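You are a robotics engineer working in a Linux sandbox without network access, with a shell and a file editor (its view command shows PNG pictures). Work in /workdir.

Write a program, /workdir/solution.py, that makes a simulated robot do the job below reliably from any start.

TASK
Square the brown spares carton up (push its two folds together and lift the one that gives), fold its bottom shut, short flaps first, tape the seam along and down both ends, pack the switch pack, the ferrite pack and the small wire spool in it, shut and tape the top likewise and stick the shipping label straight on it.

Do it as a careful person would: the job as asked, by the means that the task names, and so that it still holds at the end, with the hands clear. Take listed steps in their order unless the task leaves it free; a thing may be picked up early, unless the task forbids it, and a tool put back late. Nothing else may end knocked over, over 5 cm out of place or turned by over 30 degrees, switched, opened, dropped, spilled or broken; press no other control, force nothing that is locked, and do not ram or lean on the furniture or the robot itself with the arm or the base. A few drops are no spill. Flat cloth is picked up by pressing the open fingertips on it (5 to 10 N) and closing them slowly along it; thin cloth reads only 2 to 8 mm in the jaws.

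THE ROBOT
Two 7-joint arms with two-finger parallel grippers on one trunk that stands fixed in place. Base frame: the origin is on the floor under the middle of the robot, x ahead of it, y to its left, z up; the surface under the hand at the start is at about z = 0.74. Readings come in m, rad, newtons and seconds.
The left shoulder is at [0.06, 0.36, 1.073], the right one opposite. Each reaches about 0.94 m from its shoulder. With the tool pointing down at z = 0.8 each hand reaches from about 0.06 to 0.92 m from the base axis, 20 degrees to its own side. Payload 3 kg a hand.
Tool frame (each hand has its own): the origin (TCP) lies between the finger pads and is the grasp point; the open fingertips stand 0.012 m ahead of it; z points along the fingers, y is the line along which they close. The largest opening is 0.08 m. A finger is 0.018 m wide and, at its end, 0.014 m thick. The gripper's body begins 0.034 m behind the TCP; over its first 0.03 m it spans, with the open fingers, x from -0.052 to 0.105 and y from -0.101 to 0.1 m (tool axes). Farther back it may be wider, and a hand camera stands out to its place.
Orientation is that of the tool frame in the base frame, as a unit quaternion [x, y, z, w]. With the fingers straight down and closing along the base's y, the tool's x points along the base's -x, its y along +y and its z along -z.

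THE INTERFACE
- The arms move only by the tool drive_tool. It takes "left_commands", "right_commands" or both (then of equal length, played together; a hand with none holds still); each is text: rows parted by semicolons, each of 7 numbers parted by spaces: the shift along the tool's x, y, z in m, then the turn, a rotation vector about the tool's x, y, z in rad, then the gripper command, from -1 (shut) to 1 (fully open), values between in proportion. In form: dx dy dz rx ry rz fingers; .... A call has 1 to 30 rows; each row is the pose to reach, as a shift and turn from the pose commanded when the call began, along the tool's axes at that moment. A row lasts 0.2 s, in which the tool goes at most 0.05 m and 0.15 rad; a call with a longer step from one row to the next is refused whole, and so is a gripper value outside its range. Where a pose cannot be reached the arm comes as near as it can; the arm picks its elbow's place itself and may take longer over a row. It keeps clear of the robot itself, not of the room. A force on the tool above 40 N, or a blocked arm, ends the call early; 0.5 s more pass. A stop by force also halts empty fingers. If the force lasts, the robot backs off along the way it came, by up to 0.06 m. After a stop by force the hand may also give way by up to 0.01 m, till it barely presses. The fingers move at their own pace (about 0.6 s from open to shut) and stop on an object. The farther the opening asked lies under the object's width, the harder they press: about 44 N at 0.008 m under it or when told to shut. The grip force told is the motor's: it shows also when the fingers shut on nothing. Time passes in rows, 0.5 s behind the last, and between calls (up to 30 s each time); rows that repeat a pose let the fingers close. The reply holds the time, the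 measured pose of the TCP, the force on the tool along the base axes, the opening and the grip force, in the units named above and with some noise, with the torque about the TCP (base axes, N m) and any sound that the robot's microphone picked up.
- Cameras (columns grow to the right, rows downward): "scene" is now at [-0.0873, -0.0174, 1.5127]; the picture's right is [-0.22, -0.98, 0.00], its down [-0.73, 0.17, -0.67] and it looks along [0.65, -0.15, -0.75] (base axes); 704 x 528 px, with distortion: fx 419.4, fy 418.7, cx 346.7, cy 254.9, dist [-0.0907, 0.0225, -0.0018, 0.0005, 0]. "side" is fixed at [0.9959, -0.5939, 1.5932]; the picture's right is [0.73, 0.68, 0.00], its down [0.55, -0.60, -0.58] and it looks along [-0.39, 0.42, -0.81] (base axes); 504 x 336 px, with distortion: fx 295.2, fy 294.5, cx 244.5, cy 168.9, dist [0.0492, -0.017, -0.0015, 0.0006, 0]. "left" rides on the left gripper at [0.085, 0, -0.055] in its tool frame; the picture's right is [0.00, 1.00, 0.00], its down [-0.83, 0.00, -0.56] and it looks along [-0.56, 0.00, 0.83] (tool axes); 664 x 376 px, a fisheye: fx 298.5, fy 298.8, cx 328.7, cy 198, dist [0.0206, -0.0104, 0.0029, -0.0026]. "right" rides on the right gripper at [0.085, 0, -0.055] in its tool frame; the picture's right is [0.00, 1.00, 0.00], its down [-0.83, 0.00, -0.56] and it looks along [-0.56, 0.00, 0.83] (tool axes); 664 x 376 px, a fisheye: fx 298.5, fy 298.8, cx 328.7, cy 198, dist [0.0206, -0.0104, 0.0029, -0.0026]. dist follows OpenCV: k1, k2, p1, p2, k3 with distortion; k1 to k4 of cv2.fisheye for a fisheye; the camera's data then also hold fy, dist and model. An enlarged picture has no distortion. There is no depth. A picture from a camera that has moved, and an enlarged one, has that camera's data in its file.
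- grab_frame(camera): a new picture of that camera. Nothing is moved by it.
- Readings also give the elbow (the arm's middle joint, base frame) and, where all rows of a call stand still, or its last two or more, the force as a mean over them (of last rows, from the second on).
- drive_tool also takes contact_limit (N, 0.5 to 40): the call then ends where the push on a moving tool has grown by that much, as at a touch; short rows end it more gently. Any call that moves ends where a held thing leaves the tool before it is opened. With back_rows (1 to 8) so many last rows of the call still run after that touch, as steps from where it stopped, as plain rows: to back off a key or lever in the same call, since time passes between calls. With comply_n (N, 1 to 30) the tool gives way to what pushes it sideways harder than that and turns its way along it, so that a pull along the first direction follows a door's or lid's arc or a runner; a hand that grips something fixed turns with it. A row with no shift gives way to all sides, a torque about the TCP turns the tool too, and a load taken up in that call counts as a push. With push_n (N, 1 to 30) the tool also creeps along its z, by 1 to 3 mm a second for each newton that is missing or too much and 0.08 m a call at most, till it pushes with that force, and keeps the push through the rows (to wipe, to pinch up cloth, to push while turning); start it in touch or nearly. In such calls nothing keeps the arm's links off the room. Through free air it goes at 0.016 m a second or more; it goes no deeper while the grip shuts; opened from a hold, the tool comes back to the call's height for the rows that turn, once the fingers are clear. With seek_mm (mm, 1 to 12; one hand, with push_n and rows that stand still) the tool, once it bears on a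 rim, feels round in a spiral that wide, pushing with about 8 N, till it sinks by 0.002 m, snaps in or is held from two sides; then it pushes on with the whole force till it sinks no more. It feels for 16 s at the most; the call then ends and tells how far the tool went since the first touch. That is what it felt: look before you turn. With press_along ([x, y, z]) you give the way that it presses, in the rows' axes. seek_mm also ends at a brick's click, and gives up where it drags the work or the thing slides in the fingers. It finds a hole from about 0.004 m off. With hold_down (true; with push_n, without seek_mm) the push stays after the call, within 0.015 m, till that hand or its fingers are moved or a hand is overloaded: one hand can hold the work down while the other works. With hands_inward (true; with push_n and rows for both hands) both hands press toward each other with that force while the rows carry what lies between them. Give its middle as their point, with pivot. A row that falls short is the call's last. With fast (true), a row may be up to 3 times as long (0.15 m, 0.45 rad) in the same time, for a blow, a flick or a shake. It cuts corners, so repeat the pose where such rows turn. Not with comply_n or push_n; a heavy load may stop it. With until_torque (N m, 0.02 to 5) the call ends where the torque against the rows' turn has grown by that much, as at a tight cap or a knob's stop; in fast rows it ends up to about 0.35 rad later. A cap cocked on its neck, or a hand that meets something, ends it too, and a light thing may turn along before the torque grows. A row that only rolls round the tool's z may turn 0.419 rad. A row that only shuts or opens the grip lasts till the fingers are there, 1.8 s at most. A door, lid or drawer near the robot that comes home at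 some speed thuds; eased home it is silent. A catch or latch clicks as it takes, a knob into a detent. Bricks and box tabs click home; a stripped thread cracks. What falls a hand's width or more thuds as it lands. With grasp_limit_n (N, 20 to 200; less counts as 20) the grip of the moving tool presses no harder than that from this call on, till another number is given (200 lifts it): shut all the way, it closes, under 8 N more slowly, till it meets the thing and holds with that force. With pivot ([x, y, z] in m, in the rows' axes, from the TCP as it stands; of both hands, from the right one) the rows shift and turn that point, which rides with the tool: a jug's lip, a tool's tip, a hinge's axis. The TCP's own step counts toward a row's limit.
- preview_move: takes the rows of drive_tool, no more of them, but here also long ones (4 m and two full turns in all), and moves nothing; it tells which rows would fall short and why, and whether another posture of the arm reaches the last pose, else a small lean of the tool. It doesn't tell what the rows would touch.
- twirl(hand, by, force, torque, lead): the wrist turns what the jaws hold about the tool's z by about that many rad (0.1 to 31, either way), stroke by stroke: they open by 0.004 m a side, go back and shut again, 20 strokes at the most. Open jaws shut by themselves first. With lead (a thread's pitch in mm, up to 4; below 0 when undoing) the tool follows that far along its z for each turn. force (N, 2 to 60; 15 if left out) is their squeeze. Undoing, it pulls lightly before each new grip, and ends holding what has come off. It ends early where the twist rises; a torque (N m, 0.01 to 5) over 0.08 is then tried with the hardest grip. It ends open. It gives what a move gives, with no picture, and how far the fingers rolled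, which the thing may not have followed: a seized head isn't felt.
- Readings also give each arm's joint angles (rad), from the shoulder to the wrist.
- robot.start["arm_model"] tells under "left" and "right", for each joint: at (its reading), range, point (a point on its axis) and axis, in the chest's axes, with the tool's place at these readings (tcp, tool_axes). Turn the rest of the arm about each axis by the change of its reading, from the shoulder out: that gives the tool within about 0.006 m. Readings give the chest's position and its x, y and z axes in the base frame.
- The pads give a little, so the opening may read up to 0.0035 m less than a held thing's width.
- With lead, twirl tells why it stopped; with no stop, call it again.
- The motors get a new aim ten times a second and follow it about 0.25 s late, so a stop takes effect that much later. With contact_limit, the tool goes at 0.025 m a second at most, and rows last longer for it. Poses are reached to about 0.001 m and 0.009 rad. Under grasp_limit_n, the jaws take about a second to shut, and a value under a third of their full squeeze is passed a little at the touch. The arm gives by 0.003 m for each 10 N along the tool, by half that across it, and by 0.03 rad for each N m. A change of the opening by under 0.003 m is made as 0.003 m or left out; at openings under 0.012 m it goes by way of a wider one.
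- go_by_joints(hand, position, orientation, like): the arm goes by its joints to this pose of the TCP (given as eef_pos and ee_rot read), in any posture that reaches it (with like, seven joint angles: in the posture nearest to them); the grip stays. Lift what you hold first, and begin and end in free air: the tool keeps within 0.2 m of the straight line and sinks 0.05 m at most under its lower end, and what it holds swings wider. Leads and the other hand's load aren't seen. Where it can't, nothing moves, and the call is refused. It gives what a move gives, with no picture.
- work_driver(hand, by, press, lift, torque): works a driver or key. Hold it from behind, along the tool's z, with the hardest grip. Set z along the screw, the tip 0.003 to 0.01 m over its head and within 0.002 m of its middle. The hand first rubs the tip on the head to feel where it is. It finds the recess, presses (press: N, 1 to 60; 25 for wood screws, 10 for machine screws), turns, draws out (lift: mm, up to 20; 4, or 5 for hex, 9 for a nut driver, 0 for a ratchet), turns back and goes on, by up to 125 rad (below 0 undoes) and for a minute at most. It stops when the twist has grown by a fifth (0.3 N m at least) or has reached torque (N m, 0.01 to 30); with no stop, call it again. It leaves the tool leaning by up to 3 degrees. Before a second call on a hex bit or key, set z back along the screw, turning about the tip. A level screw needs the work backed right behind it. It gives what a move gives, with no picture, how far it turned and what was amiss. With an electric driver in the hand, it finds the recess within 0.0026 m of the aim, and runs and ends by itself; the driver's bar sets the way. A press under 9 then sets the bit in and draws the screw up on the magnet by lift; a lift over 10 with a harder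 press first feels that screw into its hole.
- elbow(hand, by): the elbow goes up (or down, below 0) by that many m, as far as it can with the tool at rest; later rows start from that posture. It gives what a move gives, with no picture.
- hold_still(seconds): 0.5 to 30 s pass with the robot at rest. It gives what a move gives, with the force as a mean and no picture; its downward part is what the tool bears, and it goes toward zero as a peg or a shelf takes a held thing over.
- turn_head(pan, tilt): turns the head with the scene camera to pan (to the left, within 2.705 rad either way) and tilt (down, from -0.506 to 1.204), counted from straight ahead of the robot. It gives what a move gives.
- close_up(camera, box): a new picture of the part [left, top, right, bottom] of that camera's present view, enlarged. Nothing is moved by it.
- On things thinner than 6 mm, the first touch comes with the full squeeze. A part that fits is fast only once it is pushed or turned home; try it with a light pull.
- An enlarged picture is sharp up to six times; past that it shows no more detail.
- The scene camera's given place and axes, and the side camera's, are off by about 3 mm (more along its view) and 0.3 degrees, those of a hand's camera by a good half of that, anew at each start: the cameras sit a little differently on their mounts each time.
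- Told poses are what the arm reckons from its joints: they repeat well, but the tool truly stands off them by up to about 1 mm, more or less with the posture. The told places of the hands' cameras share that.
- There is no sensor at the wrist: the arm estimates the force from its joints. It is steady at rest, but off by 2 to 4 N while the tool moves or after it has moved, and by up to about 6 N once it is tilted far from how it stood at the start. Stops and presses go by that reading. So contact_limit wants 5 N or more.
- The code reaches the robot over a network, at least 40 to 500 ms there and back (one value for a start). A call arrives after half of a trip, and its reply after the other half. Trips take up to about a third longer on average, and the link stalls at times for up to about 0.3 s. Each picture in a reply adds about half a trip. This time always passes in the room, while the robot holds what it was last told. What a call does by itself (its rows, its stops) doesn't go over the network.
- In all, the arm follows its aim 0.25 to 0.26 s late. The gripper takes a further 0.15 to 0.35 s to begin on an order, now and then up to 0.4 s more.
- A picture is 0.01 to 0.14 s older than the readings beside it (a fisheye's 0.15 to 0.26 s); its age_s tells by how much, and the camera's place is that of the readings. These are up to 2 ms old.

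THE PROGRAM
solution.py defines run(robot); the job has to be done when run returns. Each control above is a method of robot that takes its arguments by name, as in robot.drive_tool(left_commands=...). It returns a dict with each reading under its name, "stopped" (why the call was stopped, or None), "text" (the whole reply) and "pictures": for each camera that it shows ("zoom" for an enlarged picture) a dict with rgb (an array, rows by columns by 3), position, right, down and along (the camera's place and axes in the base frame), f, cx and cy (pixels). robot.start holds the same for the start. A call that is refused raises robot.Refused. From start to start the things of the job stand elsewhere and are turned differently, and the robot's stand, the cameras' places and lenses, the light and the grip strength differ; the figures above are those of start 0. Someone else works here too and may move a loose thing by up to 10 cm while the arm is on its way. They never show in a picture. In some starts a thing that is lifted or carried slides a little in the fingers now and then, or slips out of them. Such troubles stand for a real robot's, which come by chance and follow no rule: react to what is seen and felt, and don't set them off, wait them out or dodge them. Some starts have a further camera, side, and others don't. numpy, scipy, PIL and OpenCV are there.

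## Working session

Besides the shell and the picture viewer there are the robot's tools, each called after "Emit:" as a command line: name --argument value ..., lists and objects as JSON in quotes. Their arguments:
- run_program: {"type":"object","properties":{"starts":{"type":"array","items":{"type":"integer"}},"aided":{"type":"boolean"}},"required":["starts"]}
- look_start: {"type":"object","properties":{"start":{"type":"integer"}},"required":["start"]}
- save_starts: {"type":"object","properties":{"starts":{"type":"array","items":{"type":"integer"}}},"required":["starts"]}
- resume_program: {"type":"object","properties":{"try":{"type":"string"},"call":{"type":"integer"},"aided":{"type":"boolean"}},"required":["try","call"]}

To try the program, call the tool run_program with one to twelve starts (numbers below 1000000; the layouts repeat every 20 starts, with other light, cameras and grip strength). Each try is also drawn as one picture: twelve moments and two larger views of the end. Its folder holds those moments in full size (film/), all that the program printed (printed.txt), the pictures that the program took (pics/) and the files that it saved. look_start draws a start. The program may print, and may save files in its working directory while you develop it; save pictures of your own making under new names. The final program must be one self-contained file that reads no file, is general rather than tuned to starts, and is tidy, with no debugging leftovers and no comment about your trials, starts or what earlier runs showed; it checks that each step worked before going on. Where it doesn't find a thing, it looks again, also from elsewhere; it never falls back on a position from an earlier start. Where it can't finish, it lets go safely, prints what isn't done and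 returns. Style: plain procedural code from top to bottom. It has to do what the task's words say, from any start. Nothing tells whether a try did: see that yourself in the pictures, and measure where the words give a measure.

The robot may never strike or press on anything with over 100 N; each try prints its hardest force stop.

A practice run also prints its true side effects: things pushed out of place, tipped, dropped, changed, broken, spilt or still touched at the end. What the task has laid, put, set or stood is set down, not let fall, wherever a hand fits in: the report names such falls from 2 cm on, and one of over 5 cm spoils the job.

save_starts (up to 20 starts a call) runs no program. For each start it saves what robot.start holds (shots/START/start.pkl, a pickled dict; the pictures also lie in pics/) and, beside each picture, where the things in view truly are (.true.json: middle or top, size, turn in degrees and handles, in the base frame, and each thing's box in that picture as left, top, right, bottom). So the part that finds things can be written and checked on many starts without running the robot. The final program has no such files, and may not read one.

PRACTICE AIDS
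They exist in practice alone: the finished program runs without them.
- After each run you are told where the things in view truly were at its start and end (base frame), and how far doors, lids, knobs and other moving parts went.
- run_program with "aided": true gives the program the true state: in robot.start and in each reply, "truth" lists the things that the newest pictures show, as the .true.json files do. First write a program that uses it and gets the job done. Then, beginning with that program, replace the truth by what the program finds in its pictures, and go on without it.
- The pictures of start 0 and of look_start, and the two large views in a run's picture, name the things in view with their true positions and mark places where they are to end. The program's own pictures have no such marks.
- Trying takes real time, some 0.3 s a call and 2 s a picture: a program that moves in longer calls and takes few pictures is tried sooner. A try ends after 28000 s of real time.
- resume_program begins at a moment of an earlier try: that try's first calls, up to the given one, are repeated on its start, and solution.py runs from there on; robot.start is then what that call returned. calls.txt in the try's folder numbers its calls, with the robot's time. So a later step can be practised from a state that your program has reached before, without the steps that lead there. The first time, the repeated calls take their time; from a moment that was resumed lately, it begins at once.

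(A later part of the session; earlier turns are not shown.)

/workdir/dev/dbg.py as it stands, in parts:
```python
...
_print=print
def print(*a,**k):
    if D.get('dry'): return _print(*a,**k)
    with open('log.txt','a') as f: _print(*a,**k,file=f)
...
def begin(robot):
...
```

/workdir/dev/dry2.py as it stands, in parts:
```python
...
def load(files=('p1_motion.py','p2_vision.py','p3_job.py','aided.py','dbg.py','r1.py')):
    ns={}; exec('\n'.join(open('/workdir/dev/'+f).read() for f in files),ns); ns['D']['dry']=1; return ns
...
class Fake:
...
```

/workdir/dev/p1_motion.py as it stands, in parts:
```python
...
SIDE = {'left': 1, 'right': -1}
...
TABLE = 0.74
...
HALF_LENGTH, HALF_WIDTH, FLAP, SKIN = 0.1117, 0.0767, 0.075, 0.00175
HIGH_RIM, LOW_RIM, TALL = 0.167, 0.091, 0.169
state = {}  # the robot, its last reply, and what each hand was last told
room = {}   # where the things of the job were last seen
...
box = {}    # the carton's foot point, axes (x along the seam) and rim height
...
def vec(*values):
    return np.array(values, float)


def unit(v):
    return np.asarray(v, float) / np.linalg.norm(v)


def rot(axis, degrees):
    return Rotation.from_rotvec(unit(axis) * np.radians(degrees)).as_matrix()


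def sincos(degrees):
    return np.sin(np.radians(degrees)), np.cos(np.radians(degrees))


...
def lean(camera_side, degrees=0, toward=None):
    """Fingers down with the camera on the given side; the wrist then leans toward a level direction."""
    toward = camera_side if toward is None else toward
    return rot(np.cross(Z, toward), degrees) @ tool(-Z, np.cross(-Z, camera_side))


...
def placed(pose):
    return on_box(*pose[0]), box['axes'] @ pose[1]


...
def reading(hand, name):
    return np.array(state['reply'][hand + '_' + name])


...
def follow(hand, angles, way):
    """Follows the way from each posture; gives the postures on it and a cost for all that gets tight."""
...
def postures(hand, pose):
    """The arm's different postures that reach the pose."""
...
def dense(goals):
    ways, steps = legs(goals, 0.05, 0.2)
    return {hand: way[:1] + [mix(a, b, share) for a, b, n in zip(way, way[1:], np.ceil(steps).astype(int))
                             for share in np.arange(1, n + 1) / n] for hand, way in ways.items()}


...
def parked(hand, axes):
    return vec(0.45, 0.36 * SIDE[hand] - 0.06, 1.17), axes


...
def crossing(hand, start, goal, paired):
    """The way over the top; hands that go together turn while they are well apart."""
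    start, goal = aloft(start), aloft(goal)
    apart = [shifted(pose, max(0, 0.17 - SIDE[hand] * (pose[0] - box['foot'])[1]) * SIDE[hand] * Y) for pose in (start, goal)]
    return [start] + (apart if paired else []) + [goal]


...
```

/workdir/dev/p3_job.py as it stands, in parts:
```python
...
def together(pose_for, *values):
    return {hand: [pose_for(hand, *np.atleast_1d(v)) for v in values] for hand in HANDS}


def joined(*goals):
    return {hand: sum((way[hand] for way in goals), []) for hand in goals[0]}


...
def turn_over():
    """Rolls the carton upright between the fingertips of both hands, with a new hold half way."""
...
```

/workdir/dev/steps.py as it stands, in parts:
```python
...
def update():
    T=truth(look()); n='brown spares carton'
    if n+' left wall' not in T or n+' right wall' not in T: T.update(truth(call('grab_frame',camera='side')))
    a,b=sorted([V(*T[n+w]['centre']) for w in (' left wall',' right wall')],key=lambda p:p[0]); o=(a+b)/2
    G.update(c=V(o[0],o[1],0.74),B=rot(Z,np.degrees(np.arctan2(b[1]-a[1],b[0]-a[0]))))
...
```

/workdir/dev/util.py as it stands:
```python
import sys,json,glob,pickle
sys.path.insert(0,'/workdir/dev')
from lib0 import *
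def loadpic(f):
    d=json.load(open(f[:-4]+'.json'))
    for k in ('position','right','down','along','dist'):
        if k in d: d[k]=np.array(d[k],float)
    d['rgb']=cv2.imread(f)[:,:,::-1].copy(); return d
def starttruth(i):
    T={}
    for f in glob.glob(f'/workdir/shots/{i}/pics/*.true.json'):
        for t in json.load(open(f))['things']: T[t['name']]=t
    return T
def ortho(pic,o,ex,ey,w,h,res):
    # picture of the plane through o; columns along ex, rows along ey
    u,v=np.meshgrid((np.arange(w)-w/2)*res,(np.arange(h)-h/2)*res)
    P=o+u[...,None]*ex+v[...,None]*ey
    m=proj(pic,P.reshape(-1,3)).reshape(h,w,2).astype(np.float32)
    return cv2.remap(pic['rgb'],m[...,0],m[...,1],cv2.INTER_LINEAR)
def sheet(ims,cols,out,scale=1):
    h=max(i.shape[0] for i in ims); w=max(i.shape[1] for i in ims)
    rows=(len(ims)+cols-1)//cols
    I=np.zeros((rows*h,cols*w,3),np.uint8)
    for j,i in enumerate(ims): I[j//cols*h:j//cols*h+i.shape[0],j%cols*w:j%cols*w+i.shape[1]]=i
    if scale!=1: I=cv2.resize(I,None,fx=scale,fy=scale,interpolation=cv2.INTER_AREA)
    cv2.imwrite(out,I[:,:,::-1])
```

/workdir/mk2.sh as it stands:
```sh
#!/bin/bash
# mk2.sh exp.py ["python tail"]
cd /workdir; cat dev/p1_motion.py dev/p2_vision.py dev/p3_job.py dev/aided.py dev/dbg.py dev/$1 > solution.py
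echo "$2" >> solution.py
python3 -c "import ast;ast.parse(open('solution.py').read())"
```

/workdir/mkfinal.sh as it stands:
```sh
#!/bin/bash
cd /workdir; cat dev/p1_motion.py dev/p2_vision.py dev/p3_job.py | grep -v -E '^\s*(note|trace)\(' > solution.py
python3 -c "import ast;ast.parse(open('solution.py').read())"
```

View /workdir/runs/094_start199/film.png

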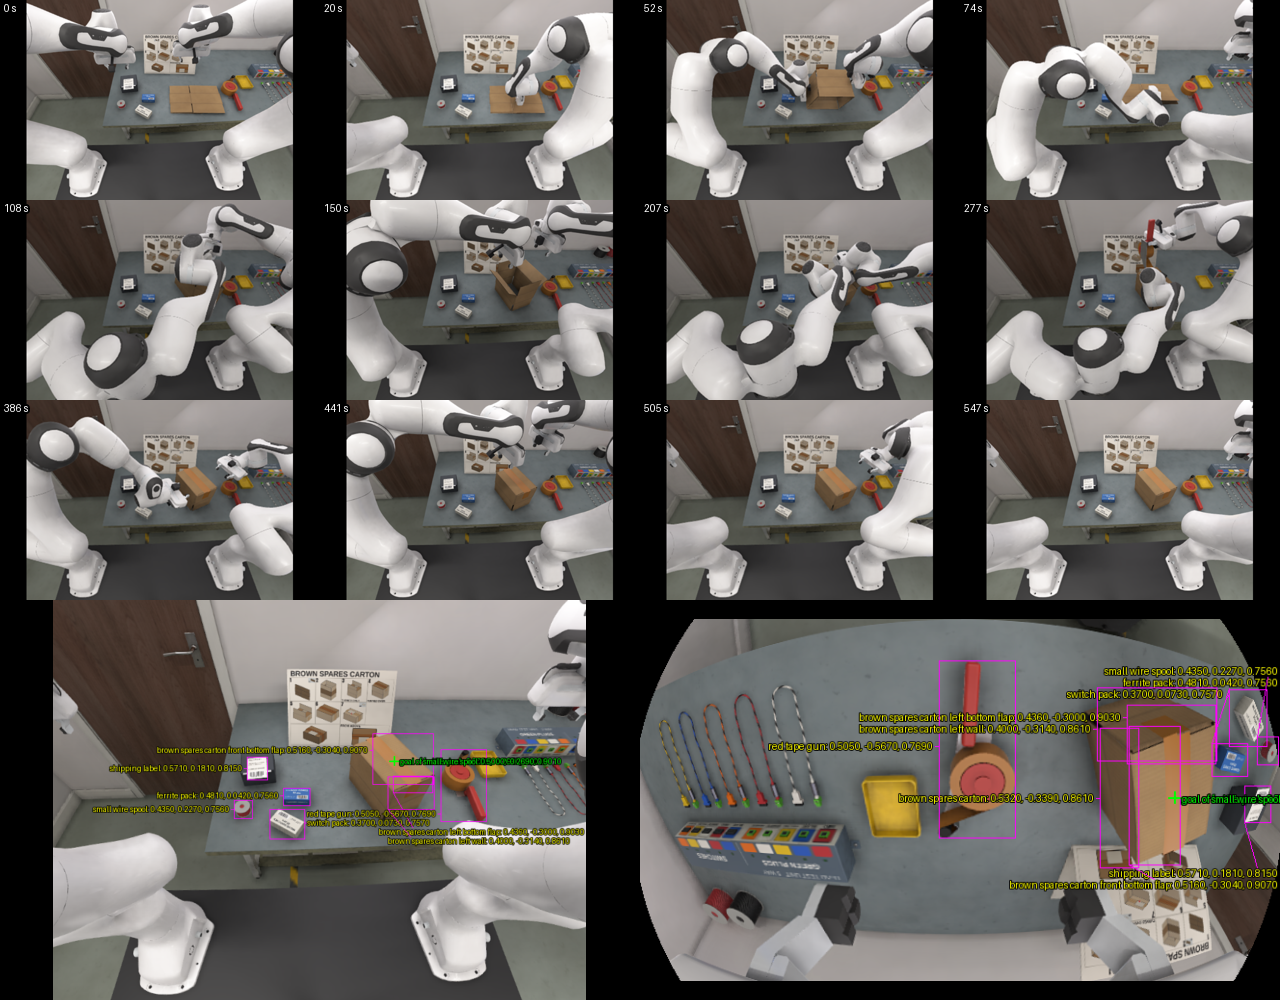

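```bash
cd /workdir; awk '$2>335 && $2<480' runs/094_start199/calls.txt | tr '\n' ';' | cut -c1-2500; echo; tail -25 runs/091_start150/solution.py; cat dev/dbg.py | cut -c1-220 | head -90
```

```text
156 335.9 s drive_tool;157 337.5 s drive_tool;158 338.7 s drive_tool;159 340.3 s drive_tool;160 340.4 s grab_frame;161 342.2 s drive_tool;162 345.2 s drive_tool;163 347.4 s drive_tool;164 352.7 s go_by_joints;165 354.8 s drive_tool;166 354.9 s grab_frame;167 356.9 s drive_tool;168 366.4 s go_by_joints;169 368.9 s drive_tool;170 369.0 s grab_frame;171 371.4 s drive_tool;172 374.0 s go_by_joints;173 378.6 s drive_tool;174 381.0 s drive_tool;175 382.6 s hold_still;176 383.6 s drive_tool;177 385.5 s drive_tool;178 386.5 s drive_tool;179 388.3 s drive_tool;180 391.5 s drive_tool;181 394.7 s go_by_joints;182 396.9 s drive_tool;183 400.6 s go_by_joints;184 405.2 s drive_tool;185 405.4 s grab_frame;186 405.5 s grab_frame;187 405.7 s grab_frame;188 408.9 s drive_tool;189 411.4 s go_by_joints;190 415.6 s drive_tool;191 417.2 s drive_tool;192 418.8 s hold_still;193 419.8 s drive_tool;194 421.7 s drive_tool;195 422.7 s drive_tool;196 424.5 s drive_tool;197 427.5 s drive_tool;198 430.7 s go_by_joints;199 432.7 s drive_tool;200 436.1 s go_by_joints;201 440.6 s drive_tool;202 440.7 s grab_frame;203 440.9 s grab_frame;204 441.1 s grab_frame;205 444.2 s drive_tool;206 446.8 s go_by_joints;207 451.2 s drive_tool;208 452.8 s drive_tool;209 454.4 s hold_still;210 455.5 s drive_tool;211 457.3 s drive_tool;212 458.3 s drive_tool;213 460.1 s drive_tool;214 463.1 s drive_tool;215 466.4 s go_by_joints;216 468.5 s drive_tool;217 471.8 s go_by_joints;218 476.3 s drive_tool;219 476.4 s grab_frame;220 476.6 s grab_frame;221 476.8 s grab_frame;

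def logged(f):
    def g(*a):
        print('== %s %s #%d t=%.0f'%(f.__name__,a[0] if a and isinstance(a[0],str) else '',D['n'],state['reply']['clock'])); return f(*a)
    g.__name__=f.__name__; return g
for _n in 'make_room push_folds stand_up square_up spread_long_flaps crease_short_flaps fold_long_flaps lay_tape put_gun_back recover_gun turn_gun_over carry_gun_home let_go lay_label draw_clear'.split(): globals()[_n]=logged(globals()[_n])
FIRST,LAST=0,99
def before(): pass
def run(robot):
    begin(robot)
    try:
        before()
        for i,(what,f,*a) in list(enumerate(STEPS))[FIRST:LAST]:
            print('STEP',i,what,'#%d'%D['n'])
            if not attempt(f,*a): _print('GAVE UP at',i,what); break
        attempt(let_go); note('end')
    except Exception as e:
        import traceback; print(traceback.format_exc()[-900:]); _print('CRASH',repr(e)[:200]); note('fail')
def run(robot):
    begin(robot)
    box.update(foot=vec(0.638,-0.203,TABLE),axes=rot(Z,15),rim=LOW_RIM,top=LOW_RIM+0.01,flaps=[88]*4,shear=90,goods={})
    print(robot.start['text'][-900:])
    note('now'); note('now gun')
    for cam in ('left','right','side','scene'):
        g=call('grab_frame',camera=cam); print(cam,[(t['name'][-16:],t['centre'],t.get('yaw'),t.get('tilt')) for t in g['truth'] if t['name'] in('brown spares carton','red tape gun','brown spares carton left wall','brown spares carton right wall')])
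    shot('left',on_box(0.125,0,0.07),120); shot('side',on_box(0.125,0,0.07),30)


# ---- dev only: logging and resuming
import pickle, time
np.set_printoptions(precision=4, suppress=True, linewidth=170)
_print=print
def print(*a,**k):
    if D.get('dry'): return _print(*a,**k)
    with open('log.txt','a') as f: _print(*a,**k,file=f)
RESUME=None; D={'n':0,'log':{},'T':{}}
_call=call
def form_name(f):
    if f is LYING: return ('lying',0)
    if f is STANDING: return ('standing',0)
    return [(n,i) for n in FORMS for i,g in enumerate(FORMS[n]) if g is f][0]
def keep():
    D['log'][D['n']]=pickle.dumps(({k:v for k,v in state.items() if k not in('robot','reply','pictures')},room,box,{n:form_name(f) for n,f in lies.items()}))
    if not D.get('dry'): pickle.dump((D['n'],D['log'][D['n']]),open('states2.pkl','ab'))
def call(name,**k):
    keep()
    r=_call(name,**k); D['n']+=1; keep()
    if name!='grab_frame': D['T']={}
    D['T'].update({t['name']:t for t in r.get('truth',[])})
    extra=[l[:250] for l in r['text'].split('\n') if l and not l.startswith(('clock','left_','right_','chest','head pan','stops so far')) and 'as much as was asked' not in l and 'joints allow' not in l]
    if extra and name not in('grab_frame','close_up'): print('   >>#%d'%D['n'],extra)
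    if not D.get('dry'): open('joints.txt','a').write(repr((D['n'],name,state['reply']['clock'],state['reply']['left_joint angles'],state['reply']['right_joint angles']))+'\n')
    return r
_plan=plan
def plan(goals,alone=False):
    r=_plan(goals,alone)
    if not alone:
        import inspect; who=inspect.stack()[2].function; e=inspect.stack()[1].function=='easiest'
        if not e: D.setdefault('costs',[]).append((who,r[0],sum(v is not None for v in r[1].values())))
        if r[0]>0.3 or e: print('  plan%s %s %.2f'%('?'*e,who,r[0]),'' if e else {h[0]:None if q is None else q.round(2) for h,q in r[1].items() if h in goals})
    return r
def note(tag,look=True,zoom=False):
    r=state['reply']; s=''
    if tag=='roll free': D['free']=force('right'); return
    if tag.startswith('TROUBLE'):
        import traceback; print('  '+' < '.join('%s:%d'%(f.name,f.lineno) for f in traceback.extract_tb(__import__('sys').exc_info()[2])[::-1] if f.name not in('check','play','go','move','attempt','g'))); _print(tag[:110
    if not look and not tag.startswith(('smoothed',)): return print('  #%d'%D['n'],tag)
    if look and not D.get('dry'):
        g=call('grab_frame',camera='scene'); T={t['name']:t for t in g.get('truth',[])}; c=T.get('brown spares carton')
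        s=str(c and (c['centre'],c['yaw'],c['tilt']))+' '+' '.join('%s=%.0f'%(''.join(w[0] for w in n[20:].replace(' flap','').split()),t['now']) for n,t in sorted(T.items()) if 'now' in t and 'carton' in n)
        if 'gun' in tag: g=T.get('red tape gun'); s='GUN %s'%(g and (g['centre'],g['yaw'],g['tilt'],g['handles']),)
        if zoom: shot('side' if 'side' in D['cams'] else 'scene',on_box(0.05,0,box['rim']),60)
    f=lambda h:'%s %s w%.4f'%(np.array(r[h+'_eef_pos']),np.array(r[h+'_ft_force']),r[h+'_width'])
    print('#%d %s t=%.0f L'%(D['n'],tag,r['clock']),f('left'),'R',f('right'),s)
def shot(cam,P,half):
    pic=call('grab_frame',camera=cam)['pictures'][cam]; u,v=proj(pic,P)[0]; H,W=pic['rgb'].shape[:2]
    return call('close_up',camera=cam,box=[int(max(0,u-half)),int(max(0,v-half)),int(min(W,u+half)),int(min(H,v+half))])
def begin(robot):
    global RESUME
    if isinstance(RESUME,list):
        def off(c):
            for l in open('/workdir/runs/%s/joints.txt'%c[0]):
                n,_,t,a,b=eval(l)
                if n==c[1]: return abs(t-robot.start['clock'])*0.01+abs(np.array(a+b)-np.r_[robot.start['left_joint angles'],robot.start['right_joint angles']]).sum()
            return 99
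        RESUME=min(RESUME,key=off); print('RESUME',RESUME)
    state.update(robot=robot,reply=robot.start,heard='',held={},shunned=[],limits=np.array(LIMITS)); state['again']=False
    state['aim']={h:pose_of(h) for h in HANDS}; state['grip']={h:1 for h in HANDS}; D['cams']=list(robot.start['pictures']) if 'pictures' in robot.start else []
    if RESUME:
        import os
        d='/workdir/runs/%s/'%RESUME[0]; D['n']=RESUME[1]; st={}
        if os.path.exists(d+'states2.pkl'):
            f=open(d+'states2.pkl','rb')
            try:
                while 1: n,v=pickle.load(f); st[n]=v
            except EOFError: pass
        else: st=pickle.load(open(d+'states.pkl','rb'))
        for n in sorted(st):
            if n<RESUME[1]: pickle.dump((n,st[n]),open('states2.pkl','ab'))
        a,b,c,*l=pickle.loads(st[RESUME[1]]); state.update(a); room.update(b); box.update(c); state['held']={h:(v+(0.022,))[:3] for h,v in state['held'].items()}
        for n,(k,i) in (l[0] if l else {}).items(): lies[n]=LYING if k=='lying' else STANDING if k=='standing' else FORMS[k][i]
        for n in ('tape gun','gun home'):
            if len(room.get(n,()))==3: room[n]=vec(*(room[n][:2]+(rot(Z,room[n][2])@ROLL)[:2]),room[n][2],0)
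        if not l:
            room['start']=vec(*room['start'][:2],TABLE); box['goods']={}; lies.update({n:FORMS[n][0] for n in FORMS if n in room}); lies['carton']=LYING
LIMITS=[[-2.86234, 2.86234], [-1.72788, 1.72788], [-2.86234, 2.86234], [0.10472, 3.03687], [-2.86234, 2.86234], [-0.57596, 3.12414], [-3.64774, 2.07694]]

def true_values(form):
    T=D['T']; C='brown spares carton'; n=form_name(form)[0]
    try:
        if form is LYING: c=T[C]; return vec(*c['centre'][:2],c['yaw']+90,T[C+' left wall']['now'])
        if form is STANDING:
            w=T.get(C+' left wall') or T[C+' right wall']; sh=w['now']; c=T[C]; e='bottom' if box['rim']>0.1 else 'top'
            yaw=bearing(box['axes'][:,0]); yaw+=wrap(c['yaw']-yaw,180); s,k=sincos(sh if e=='bottom' else 180-sh)
            o=vec(*c['centre'])+rot(Z,yaw)@vec(0.075*k,0.075*s+SKIN,0)
            return vec(*o[:2],yaw,sh if e=='bottom' else 180-sh,*[T.get('%s %s %s flap'%(C,w,e),{}).get('now',np.nan) for w in (('left','right') if e=='bottom' else ('right','left'))+('back','front')])
```

```bash
cd /workdir; cat dev/dry2.py | cut -c1-240
```

```text
# kinematic dry run of the whole job over the saved layouts
import sys,pickle,numpy as np,json,glob,time,inspect
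from util import starttruth
def load(files=('p1_motion.py','p2_vision.py','p3_job.py','aided.py','dbg.py','r1.py')):
    ns={}; exec('\n'.join(open('/workdir/dev/'+f).read() for f in files),ns); ns['D']['dry']=1; return ns
SKIP=('drive_tool','call','play','go','move','<lambda>','set_grips','bear_down','rise','bring','easiest','come_to','release','take_hold','g')
def caller():
    f=sys._getframe(2); n=[]
    while f: n.append(f.f_code.co_name); f=f.f_back
    return [x for x in n if x not in SKIP][0][:9]+('/b' if 'bring' in n else '')
class Fake:
    Refused=KeyboardInterrupt
    def __init__(s,ns,i):
        s.ns=ns; s.start=pickle.load(open(f'/workdir/shots/{i}/start.pkl','rb')); s.t=0; s.log=[]; s.jumps=0
        s.q={h:np.array(s.start[h+'_joint angles'])[None] for h in ns['HANDS']}; s.cmd={h:s.pose(h) for h in s.q}
    def pose(s,h): T=s.ns['link_frames'](h,s.q[h])[0,7]; return T[:3,3],T[:3,:3]
    def reply(s):
        r={'text':'','stopped':None,'clock':s.t}
        for h in s.q:
            p,R=s.cmd[h]; r.update({h+'_eef_pos':list(p),h+'_ee_rot':list(s.ns['Rotation'].from_matrix(R).as_quat()),h+'_ft_force':[0,0,0],h+'_width':0.003,h+'_grip_force':0,h+'_joint angles':list(s.q[h][0])})
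        return r
    def drive_tool(s,**k):
        ns=s.ns; rows={h:np.array([[float(v) for v in r.split()] for r in k[h+'_commands'].split(';')]) for h in s.q if h+'_commands' in k}; c0=dict(s.cmd); lim=ns['state']['limits']; who=caller()
        for r in rows.values():
            d=np.diff(np.r_[np.zeros((1,7)),r],axis=0); assert np.linalg.norm(d[:,:3],axis=1).max()<0.05,who
        for i in range(len(r)):
            for h,r in rows.items():
                p,R=c0[h]; prev=s.cmd[h][1]; s.cmd[h]=(p+R@r[i,:3],R@ns['Rotation'].from_rotvec(r[i,3:6]).as_matrix())
                assert np.linalg.norm(ns['turn_between'](prev,s.cmd[h][1]))<0.15,who
                q0=s.q[h]; s.q[h],e=ns['reach'](h,s.q[h],s.cmd[h],4); m=np.minimum(s.q[h]-lim[:,0],lim[:,1]-s.q[h])[0]; m[3]=min(m[3],s.q[h][0,3]-0.6)
                a,b=[ns['arm_balls'](x,s.q[x])[0] for x in s.q]; B=ns['BALLS'][:,4]; gap=(np.linalg.norm(a[:,None]-b,axis=-1)-B-B[:,None]).min()
                L=abs(ns['BALLS'][:,0]-3.5)<2; rg=(ns['room_gap']((a if h=='left' else b)[L])-B[L]).min()
                s.log.append((who,h,m.min(),m.argmin()+1,e[0],gap,rg,abs(s.q[h]-q0).max()))
        s.t+=0.2*len(r)+0.9; return s.reply()
    def go_by_joints(s,hand,position,orientation,like):
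        s.cmd[hand]=(np.array(position),s.ns['Rotation'].from_quat(orientation).as_matrix()); s.q[hand]=s.ns['reach'](hand,np.array(like)[None],s.cmd[hand],8)[0]; s.t+=4; s.jumps+=1; return s.reply()
    def hold_still(s,**k): return s.reply()
    turn_head=hold_still
def one(i,verbose=False,last=99,extra=None):
    ns=load(); f=Fake(ns,i); T=starttruth(i); vec=ns['vec']; box,room=ns['box'],ns['room']
    if not verbose: ns['print']=lambda *a:0
    ns['note']=lambda *a,**k:0; ns['begin'](f); c=T['brown spares carton']
    T.setdefault('red tape gun',{'centre':[c['centre'][0]+0.03,c['centre'][1]-0.39,0.769],'yaw':0})
    def find(name,choices,*a):
        t=T['brown spares carton'] if name=='carton' else T.get(name) or T['red '+name]
        room[name]=vec(*t['centre'][:2],t['yaw']+90,2) if name=='carton' else vec(t['centre'][0]+0.037,t['centre'][1]+0.009,t['yaw'],0) if 'gun' in name else vec(*t['centre'][:2],t['yaw']+90*('label' in name)); ns['lies'][name]=choices[0][0
    def look_for(choices,*a):
        form,g=choices[0]; g=np.array(g,float)
        return g,1,form
    def roll(end,tilt,st):
        for x in st: ns['move']('right',ns['gun_at'](end*(ns['END']-0.004),x[-1],tilt),step=0.007); f.t+=3
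        return x[-1],-0.004
    sl=ns['slide']
    def slide(hand,pose,opening,by):
        sl(hand,pose,opening,by)
        if pose[0][2]<0.77: box['foot']=box['foot']+by
    def check(ok,t):
        if not ok and 'jaws' not in t: print('CHECK',t)
    tw=ns['tape_is_whole']
    ns.update(find=find,look_for=look_for,see_handle=lambda:(-0.008,float(__import__('os').environ.get('TILT',5))),roll_on_wall=roll,slide=slide,check=check,see_inside=lambda n:0,tint_at=lambda p,c,P:np.zeros(P.shape[:-1])+[0,1,1,0])
    ns['state']['pictures']=[0,0]
    for what,step,*a in ns['STEPS'][:last]: step(*a)
    ns['let_go']()
    if extra: extra(ns,f)
    bad={}
    for who,h,m,j,e,gap,rg,dq in f.log:
        for on,key,v,fn in ((m<0.1,h[0]+str(j),m,min),(e>0.002,'miss'+h[0],e,max),(gap<0.025,'gap',gap,min),(rg<0.005,'room'+h[0],rg,min),(dq>0.55,'dq'+h[0],dq,max)):
            if on: k=who+':'+key; bad[k]=fn(bad.get(k,v),v)
    print(i,c['centre'][:2],'t=%.0f'%f.t,' '.join('%s=%.1f%s'%(w[:9],c,'*'*n) for w,c,n in ns['D']['costs'] if c>0.7 and w!='g'),'jumps',f.jumps,'\n    ',' '.join('%s=%.3f'%kv for kv in bad.items()),flush=True)
if __name__=='__main__':
    for i in sys.argv[1:]: one(int(i),len(sys.argv)==2)
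```

```bash
cd /workdir; cat > /tmp/tail.py <<'E'
def run(robot):
    begin(robot)
    box.update(foot=vec(0.500,-0.269,TABLE),axes=rot(Z,25),rim=HIGH_RIM,top=HIGH_RIM+FLAP,flaps=[90]*4,shear=88,goods={}); room['back']=0.477+0.275
    state['grip']={'left':1,'right':1}
    _print('start q',reading('left','joint angles'),reading('right','joint angles'))
    try: turn_over()
    except Exception as e:
        _print(e); _print(state['reply']['text'][:1500])
E
./mk2.sh r1.py "$(cat /tmp/tail.py)"
```

```text
(no output)
```

Emit:
resume_program --try "094_start199" --call 170 --aided true

```text
start 199: the program ran to its end; ended at 380 s after 4 calls; force stops 3, the hardest at 57 N; side effects: spares carton left bottom is still touched; spares carton front bottom is still touched; picture: runs/095_start199/film.png
truly, at the start (base frame, m): brown spares carton middle [0.477, -0.218, 0.742], turned -94.0 degrees; switch pack middle [0.37, 0.073, 0.757], turned 57.0 degrees; brown spares carton inside top [0.437, -0.216, 0.818], turned -94.0 degrees; ferrite pack middle [0.481, 0.042, 0.756], turned -93.0 degrees; small wire spool middle [0.435, 0.227, 0.756], turned 84.0 degrees; shipping label middle [0.571, 0.181, 0.815], turned -84.0 degrees; brown spares carton left top flap middle [0.559, -0.188, 0.748], turned to 0.0 degrees (shut 90.0, open 0.0); brown spares carton left wall middle [0.479, -0.183, 0.748], turned to 2.0 degrees (shut 90.0, open 0.0); brown spares carton front top flap middle [0.56, -0.224, 0.742], turned to 0.0 degrees (shut 90.0, open 0.0); label feeder middle [0.603, 0.184, 0.777], turned -84.0 degrees; brown spares carton left bottom flap middle [0.399, -0.178, 0.748], turned to 0.0 degrees (shut 90.0, open 0.0);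 brown spares carton front bottom flap middle [0.393, -0.213, 0.742], turned to 0.0 degrees (shut 90.0, open 0.0); brown spares carton back top flap middle [0.551, -0.373, 0.751], turned to 0.0 degrees (shut 90.0, open 0.0); brown spares carton back wall middle [0.467, -0.368, 0.751], turned to 178.0 degrees (shut 90.0, open 0.0); brown spares carton right top flap middle [0.545, -0.408, 0.744], turned to -0.0 degrees (shut 90.0, open 0.0); brown spares carton right wall middle [0.465, -0.403, 0.744], turned to 2.0 degrees (shut 90.0, open 0.0)
truly, at the end (base frame, m): brown spares carton middle [0.553, -0.401, 0.825], turned 39.0 degrees; switch pack middle [0.37, 0.073, 0.757], turned 57.0 degrees; brown spares carton inside top [0.532, -0.376, 0.905], turned 39.0 degrees; ferrite pack middle [0.481, 0.042, 0.756], turned -93.0 degrees; small wire spool middle [0.435, 0.227, 0.756], turned 84.0 degrees; shipping label middle [0.571, 0.181, 0.815], turned -84.0 degrees; brown spares carton left bottom flap middle [0.508, -0.432, 0.912], turned to 57.4 degrees (shut 90.0, open 0.0); brown spares carton left wall middle [0.453, -0.412, 0.872], turned to 68.0 degrees (shut 90.0, open 0.0); brown spares carton back bottom flap middle [0.557, -0.317, 0.988], turned to -16.7 degrees (shut 90.0, open 0.0); brown spares carton front bottom flap middle [0.592, -0.45, 0.84], turned to -79.5 degrees (shut 90.0, open 0.0); brown spares carton back wall middle [0.528, -0.282, 0.919], turned to 112.0 degrees (shut 90.0, open 0.0); brown spares carton back top flap middle [0.493, -0.239, 0.855], turned to -0.4 degrees (shut 90.0, open 0.0); brown spares carton right bottom flap middle [0.634, -0.317, 0.931], turned to 41.4 degrees (shut 90.0, open 0.0); brown spares carton left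 top flap middle [0.419, -0.371, 0.812], turned to -1.6 degrees (shut 90.0, open 0.0); brown spares carton front top flap middle [0.552, -0.401, 0.766], turned to -90.4 degrees (shut 90.0, open 0.0); brown spares carton right wall middle [0.627, -0.271, 0.871], turned to 68.0 degrees (shut 90.0, open 0.0)
truly, parts that move: brown spares carton left top flap turns from 90 (shut) to 0 (open) degrees: 0 at the start, -2 to 0 on the way, -1.6 at the end; brown spares carton left wall turns from 90 (shut) to 0 (open) degrees: 2 at the start, 2 to 135 on the way, 68 at the end; brown spares carton front top flap turns from 90 (shut) to 0 (open) degrees: 0 at the start, -90.4 to 14.6 on the way, -90.4 at the end; brown spares carton left bottom flap turns from 90 (shut) to 0 (open) degrees: 0 at the start, 0 to 88.7 on the way, 57.4 at the end; brown spares carton front bottom flap turns from 90 (shut) to 0 (open) degrees: 0 at the start, -104 to 0.2 on the way, -79.5 at the end; brown spares carton back top flap turns from 90 (shut) to 0 (open) degrees: 0 at the start, -3.7 to 1 on the way, -0.4 at the end; brown spares carton back wall turns from 90 (shut) to 0 (open) degrees: 178 at the start, 45 to 178 on the way, 112 at the end; brown spares carton right top flap turns from 90 (shut) to 0 (open) degrees: -0 at the start, -0 to 1.3 on the way, 1 at the end
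start q [-0.908 -1.038  1.253  2.749  1.873  1.381 -1.908] [-0.888  0.922  1.41   1.819 -0.895  1.461 -2.791]
a move ended early (out of reach)
clock: 379.5
left_eef_pos: [0.4076, -0.16, 0.9439]
left_ee_rot: [0.424, 0.653, -0.342, 0.527]
left_ft_force: [1.1, 0.9, -1.3]
left_wrist_torque: [-0.03, 0.03, -0.1]
left_width: 0.0796
left_grip_force: 0.0
left_joint angles: [0.572, 0.305, 0.365, 2.286, 2.855, 0.782, -3.093]
left_elbow: [0.1861, 0.2439, 1.351]
left hand out of reach, approached as far as the arm can: row 3 (row 3: joint 5 at its end (1 is at the shoulder); short by 0.013 m and 0.017 rad)
right_eef_pos: [0.5207, -0.4095, 0.9316]
right_ee_rot: [0.657, -0.42, -0.529, -0.335]
right_ft_force: [-2.2, -1.6, 6.5]
right_wrist_torque: [-0.56, 0.1, -0.08]
right_width: 0.08
right_grip_force: 0.1
right_joint angles: [-1.4, 1.059, 1.117, 1.913, 0.134, 1.588, -2.138]
right_elbow: [0.183, -0.6361, 1.1959]
left joints allow a turn about the tool's z of: [0.524, -5.236]
right joints allow a turn about the tool's z of: [4.712, -1.92]
chest position: [0.0, 0.0002, 1.0729]
chest axes: [[1.0, 0.0, 0.0001], [0.0, 1.0, 0.0], [-0.0001, 0.0, 1.0]]
head pan, tilt: [-0.033, 0.915]
stops so far: 3, the hardest at 57 N
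```

```bash
cd /workdir; ./mkfinal.sh; cat runs/095_start199/log.txt | cut -c1-260; cat runs/095_start199/joints.txt; cat > dev/t60.py <<'E'
import sys,numpy as np,pickle
from dry2 import load,Fake
ns=load(); f=Fake(ns,19); ns['print']=lambda *a:0; ns['begin'](f); globals().update({k:v for k,v in ns.items() if not k.startswith('__') and k not in('print','f')})
def ways():
    def at(hand, angle, height, lift, gap):
        out = SIDE[hand] * Y
        axes = lean(out, 78.001 + 24 * angle / 180)
        edge = np.sign(-axes[:, 0] @ out) * 0.0088
        point = vec(-0.04, 0, height - TALL / 2) + out * (HALF_WIDTH + SKIN + gap) - axes @ vec(edge, 0, 0.012)
        point += edge * unit(axes[:, 0] - out * (axes[:, 0] @ out))
        s, c = sincos(angle)
        middle = (abs(s) * (HALF_LENGTH + SKIN) + abs(c) * TALL / 2 + lift) * Z
        return placed((rot(Y, angle) @ point + middle, rot(Y, angle) @ axes))
    high, low, squeeze = 0.15, 0.088, -0.003
    first = together(at, *[(angle, high, 0.015, squeeze) for angle in range(0, 91, 10)])
    second = together(at, *[(angle, low, 0.015, squeeze) for angle in range(90, 181, 10)])
    leaving = together(at, (180, low, 0, 0.01), (180, low, 0.03, 0.04), (180, low, 0.15, 0.06))
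    return joined(together(at, (0, high, 0.1, 0.05), (0, high, 0, 0.04)), first, second, leaving)
def setbox(x,y,yaw):
    box.update(foot=vec(x,y,TABLE),axes=rot(Z,yaw),rim=HIGH_RIM,top=HIGH_RIM+FLAP,flaps=[90]*4,shear=88,goods={}); room['back']=0.752
def table(hand,start=None,n=8):
    W=dense(ways())[hand]; rest=parked(hand,W[0][1]); Q=postures(hand,rest)
    lead=dense({hand:[rest]+crossing(hand,rest,W[0],True)+[W[0]]})[hand]
    tr,c=follow(hand,Q,lead+W); lim=state['limits']; m=np.minimum(tr-lim[:,0],lim[:,1]-tr)
    for i in np.argsort(c)[:n]:
        k,j=np.unravel_index(m[:,i].argmin(),m[:,i].shape)
        print('%.2f'%c[i],Q[i].round(2),'-> entry',tr[len(lead)+3,i].round(2),'margin %.2f j%d at %d/%d'%(m[k,i,j],j+1,k-len(lead),len(W)))
if __name__=='__main__':
    setbox(0.5,-0.269,25); table('left',n=14); print(); table('right',n=4)
E
cd dev; OMP_NUM_THREADS=1 python3 t60.py
```

```text
  plan turn_over 8.02 {'l': array([ 0.26, -0.74, -0.48,  2.75,  1.25,  1.03, -2.  ]), 'r': None}
   >>#4 ['left hand out of reach, approached as far as the arm can: row 3 (row 3: joint 5 at its end (1 is at the shoulder); short by 0.013 m and 0.017 rad)']
(1, 'drive_tool', 369.7, [-1.037, -1.002, 0.761, 2.618, 1.379, 1.649, -1.878], [-1.606, 0.916, 2.016, 2.114, -0.761, 1.717, -2.913])
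(2, 'go_by_joints', 372.6, [0.262, -0.735, -0.478, 2.751, 1.25, 1.033, -2.007], [-1.604, 0.915, 2.014, 2.114, -0.761, 1.717, -2.913])
(3, 'drive_tool', 377.6, [1.525, 0.195, -0.569, 2.313, 2.85, 0.731, -2.85], [-1.456, 0.986, 1.211, 1.908, 0.197, 1.655, -2.087])
(4, 'drive_tool', 379.5, [0.572, 0.305, 0.365, 2.286, 2.855, 0.782, -3.093], [-1.4, 1.059, 1.117, 1.913, 0.134, 1.588, -2.138])
7.88 [ 0.26 -0.74 -0.48  2.75  1.25  1.03 -2.  ] -> entry [ 0.66  0.43  0.28  2.26  2.89  0.88 -3.14] margin -0.04 j5 at 4/30
8.37 [ 0.43 -0.81 -0.61  2.76  1.17  0.92 -1.96] -> entry [ 0.88  0.42  0.07  2.26  2.9   0.91 -3.06] margin -0.05 j5 at 4/30
9.49 [ 0.61 -0.93 -0.75  2.78  1.02  0.76 -1.87] -> entry [ 1.23  0.43 -0.27  2.27  2.92  0.93 -2.93] margin -0.06 j5 at 4/30
19.17 [-0.43 -0.64  0.07  2.73  1.46  1.43 -2.08] -> entry [-1.18 -0.72  2.18  2.29  3.01  1.01 -2.51] margin -0.15 j5 at 3/30
19.34 [-0.07 -0.65 -0.21  2.74  1.37  1.24 -2.05] -> entry [ 0.28  0.53  0.64  2.25  2.88  0.84 -3.33] margin -0.16 j5 at 29/30
29.27 [-0.78 -0.68  0.36  2.73  1.55  1.63 -2.09] -> entry [-0.95 -1.03  1.99  2.3   3.1   1.04 -2.2 ] margin -0.23 j5 at 3/30
37.52 [-1.01 -0.76  0.53  2.73  1.62  1.79 -2.09] -> entry [-0.86 -1.23  1.93  2.3   3.15  1.04 -2.01] margin -0.29 j5 at 3/30
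40.20 [ 2.07  0.79 -2.56  2.73  1.64  1.83 -2.09] -> entry [ 2.3   1.28 -1.22  2.3   3.16  1.04 -1.97] margin -0.30 j5 at 3/30
46.74 [ 1.87  0.9  -2.43  2.73  1.73  2.   -2.07] -> entry [ 2.35  1.43 -1.25  2.3   3.2   1.04 -1.83] margin -0.33 j5 at 3/30
103.23 [-2.54  0.92  2.4   2.78  1.03  0.77 -1.88] -> entry [-1.93 -0.43  2.89  2.27  2.92  0.93 -2.94] margin -0.58 j3 at 29/30
111.06 [ 0.74 -1.05 -0.84  2.8   0.86  0.64 -1.76] -> entry [ 1.42  0.46 -0.46  2.28  2.94  0.95 -2.85] margin -0.08 j5 at 3/30
146.76 [ 1.03 -1.53 -1.22  2.86 -0.28  0.46 -0.97] -> entry [ 3.2  -1.22 -2.2   2.26 -0.25 -1.08 -0.88] margin -0.70 j2 at 25/30
168.34 [-2.13  1.48  1.96  2.86 -0.14  0.44 -1.07] -> entry [ 0.02  1.27  0.99  2.26 -0.24 -1.07 -0.96] margin -0.76 j2 at 25/30
194.47 [ 0.99 -1.44 -1.15  2.86 -0.03  0.44 -1.14] -> entry [ 3.13 -1.32 -2.11  2.27 -0.23 -1.06 -1.03] margin -0.83 j2 at 26/30

0.00 [-1.83  1.21  1.74  2.06  0.18  1.74 -1.64] -> entry [-1.5   1.41  1.24  1.9  -0.16  1.56 -1.94] margin 0.32 j2 at 3/30
0.00 [-1.86  1.01  1.69  2.05  0.3   1.79 -1.78] -> entry [-1.43  1.25  1.16  1.9  -0.03  1.55 -2.06] margin 0.48 j2 at 3/30
0.00 [-0.16  0.1  -0.4   1.95  0.79  2.28 -2.47] -> entry [-0.14  0.69 -0.32  1.82  0.84  1.96 -2.82] margin 0.72 j2 at 25/30
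0.00 [-0.53  0.09 -0.02  1.95  0.78  2.25 -2.45] -> entry [-0.44  0.66  0.02  1.84  0.72  1.85 -2.72] margin 0.81 j2 at 25/30
```

```bash
cd /workdir/dev; cat > t61.py <<'E'
from t60 import *
def best(hand):
    W=dense(ways())[hand]; rest=parked(hand,W[0][1]); Q=postures(hand,rest)
    lead=dense({hand:[rest]+crossing(hand,rest,W[0],True)+[W[0]]})[hand]
    tr,c=follow(hand,Q,lead+W); lim=state['limits']; m=np.minimum(tr-lim[:,0],lim[:,1]-tr)
    i=c.argmin(); return c[i],m[:,i].min()
if __name__=='__main__':
  for x,y in [(0.5,-0.27),(0.52,-0.27),(0.545,-0.27),(0.5,-0.24),(0.475,-0.13),(0.5,-0.13),(0.54,-0.11),(0.54,-0.24),(0.6,-0.27)]:
    s=''
    for yaw in (10,14,18,22,25,28,32,36):
        setbox(x,y,yaw); s+=' %d:%5.2f'%(yaw,best('left')[1])
    print(x,y,s,flush=True)
E
OMP_NUM_THREADS=1 python3 t61.py; cd ..; python3 - <<'E'
import json,glob,numpy as np,sys
sys.path.insert(0,'dev')
from util import starttruth
for i in range(20):
    T=starttruth(i); x,y=T['brown spares carton']['centre'][:2]
    near, aside = np.clip(0.54, x - 0.038, x + 0.035), max(y - 0.07, -0.27)
    turn = min(28, np.interp(near, [0.485, 0.53, 0.57, 0.6], [24, 21, 12, 3]) + np.interp(aside, [-0.25, -0.1], [0, 7]))
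    print(i,x,y,'station %.3f %.3f %.1f'%(near-0.012,aside,turn))
E
```

```text
0.5 -0.27  10: 0.34 14: 0.30 18: 0.20 22: 0.06 25:-0.04 28:-0.14 32:-0.28 36:-0.46
0.52 -0.27  10: 0.36 14: 0.32 18: 0.25 22: 0.10 25:-0.00 28:-0.10 32:-0.24 36:-0.42
0.545 -0.27  10: 0.38 14: 0.34 18: 0.30 22: 0.16 25: 0.05 28:-0.05 32:-0.19 36:-0.35
0.5 -0.24  10: 0.34 14: 0.30 18: 0.24 22: 0.10 25:-0.01 28:-0.10 32:-0.24 36:-0.41
0.475 -0.13  10: 0.28 14: 0.24 18: 0.20 22: 0.17 25: 0.11 28: 0.03 32:-0.10 36:-0.25
0.5 -0.13  10: 0.32 14: 0.28 18: 0.24 22: 0.21 25: 0.16 28: 0.09 32:-0.04 36:-0.19
0.54 -0.11  10: 0.38 14: 0.33 18: 0.29 22: 0.26 25: 0.23 28: 0.20 32: 0.07 36:-0.06
0.54 -0.24  10: 0.37 14: 0.33 18: 0.30 22: 0.19 25: 0.09 28:-0.02 32:-0.15 36:-0.30
0.6 -0.27  10: 0.42 14: 0.38 18: 0.34 22: 0.29 25: 0.18 28: 0.06 32:-0.07 36:-0.22
0 0.625 -0.314 station 0.575 -0.270 6.9
1 0.511 -0.291 station 0.528 -0.270 18.7
2 0.657 -0.102 station 0.607 -0.172 6.6
3 0.474 -0.203 station 0.497 -0.270 22.4
4 0.624 -0.135 station 0.574 -0.205 9.3
5 0.666 -0.215 station 0.616 -0.270 3.0
6 0.616 -0.208 station 0.566 -0.270 9.6
7 0.522 -0.044 station 0.528 -0.114 25.1
8 0.452 -0.062 station 0.475 -0.132 28.0
9 0.581 -0.181 station 0.531 -0.251 18.1
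10 0.666 -0.152 station 0.616 -0.222 4.3
11 0.528 -0.166 station 0.528 -0.236 19.4
12 0.669 -0.155 station 0.619 -0.225 4.2
13 0.628 -0.036 station 0.578 -0.106 12.7
14 0.608 -0.108 station 0.558 -0.178 15.4
15 0.619 -0.082 station 0.569 -0.152 13.3
16 0.479 -0.062 station 0.502 -0.132 27.6
17 0.622 -0.168 station 0.572 -0.238 8.4
18 0.586 -0.245 station 0.536 -0.270 17.0
19 0.476 -0.219 station 0.499 -0.270 22.3
```

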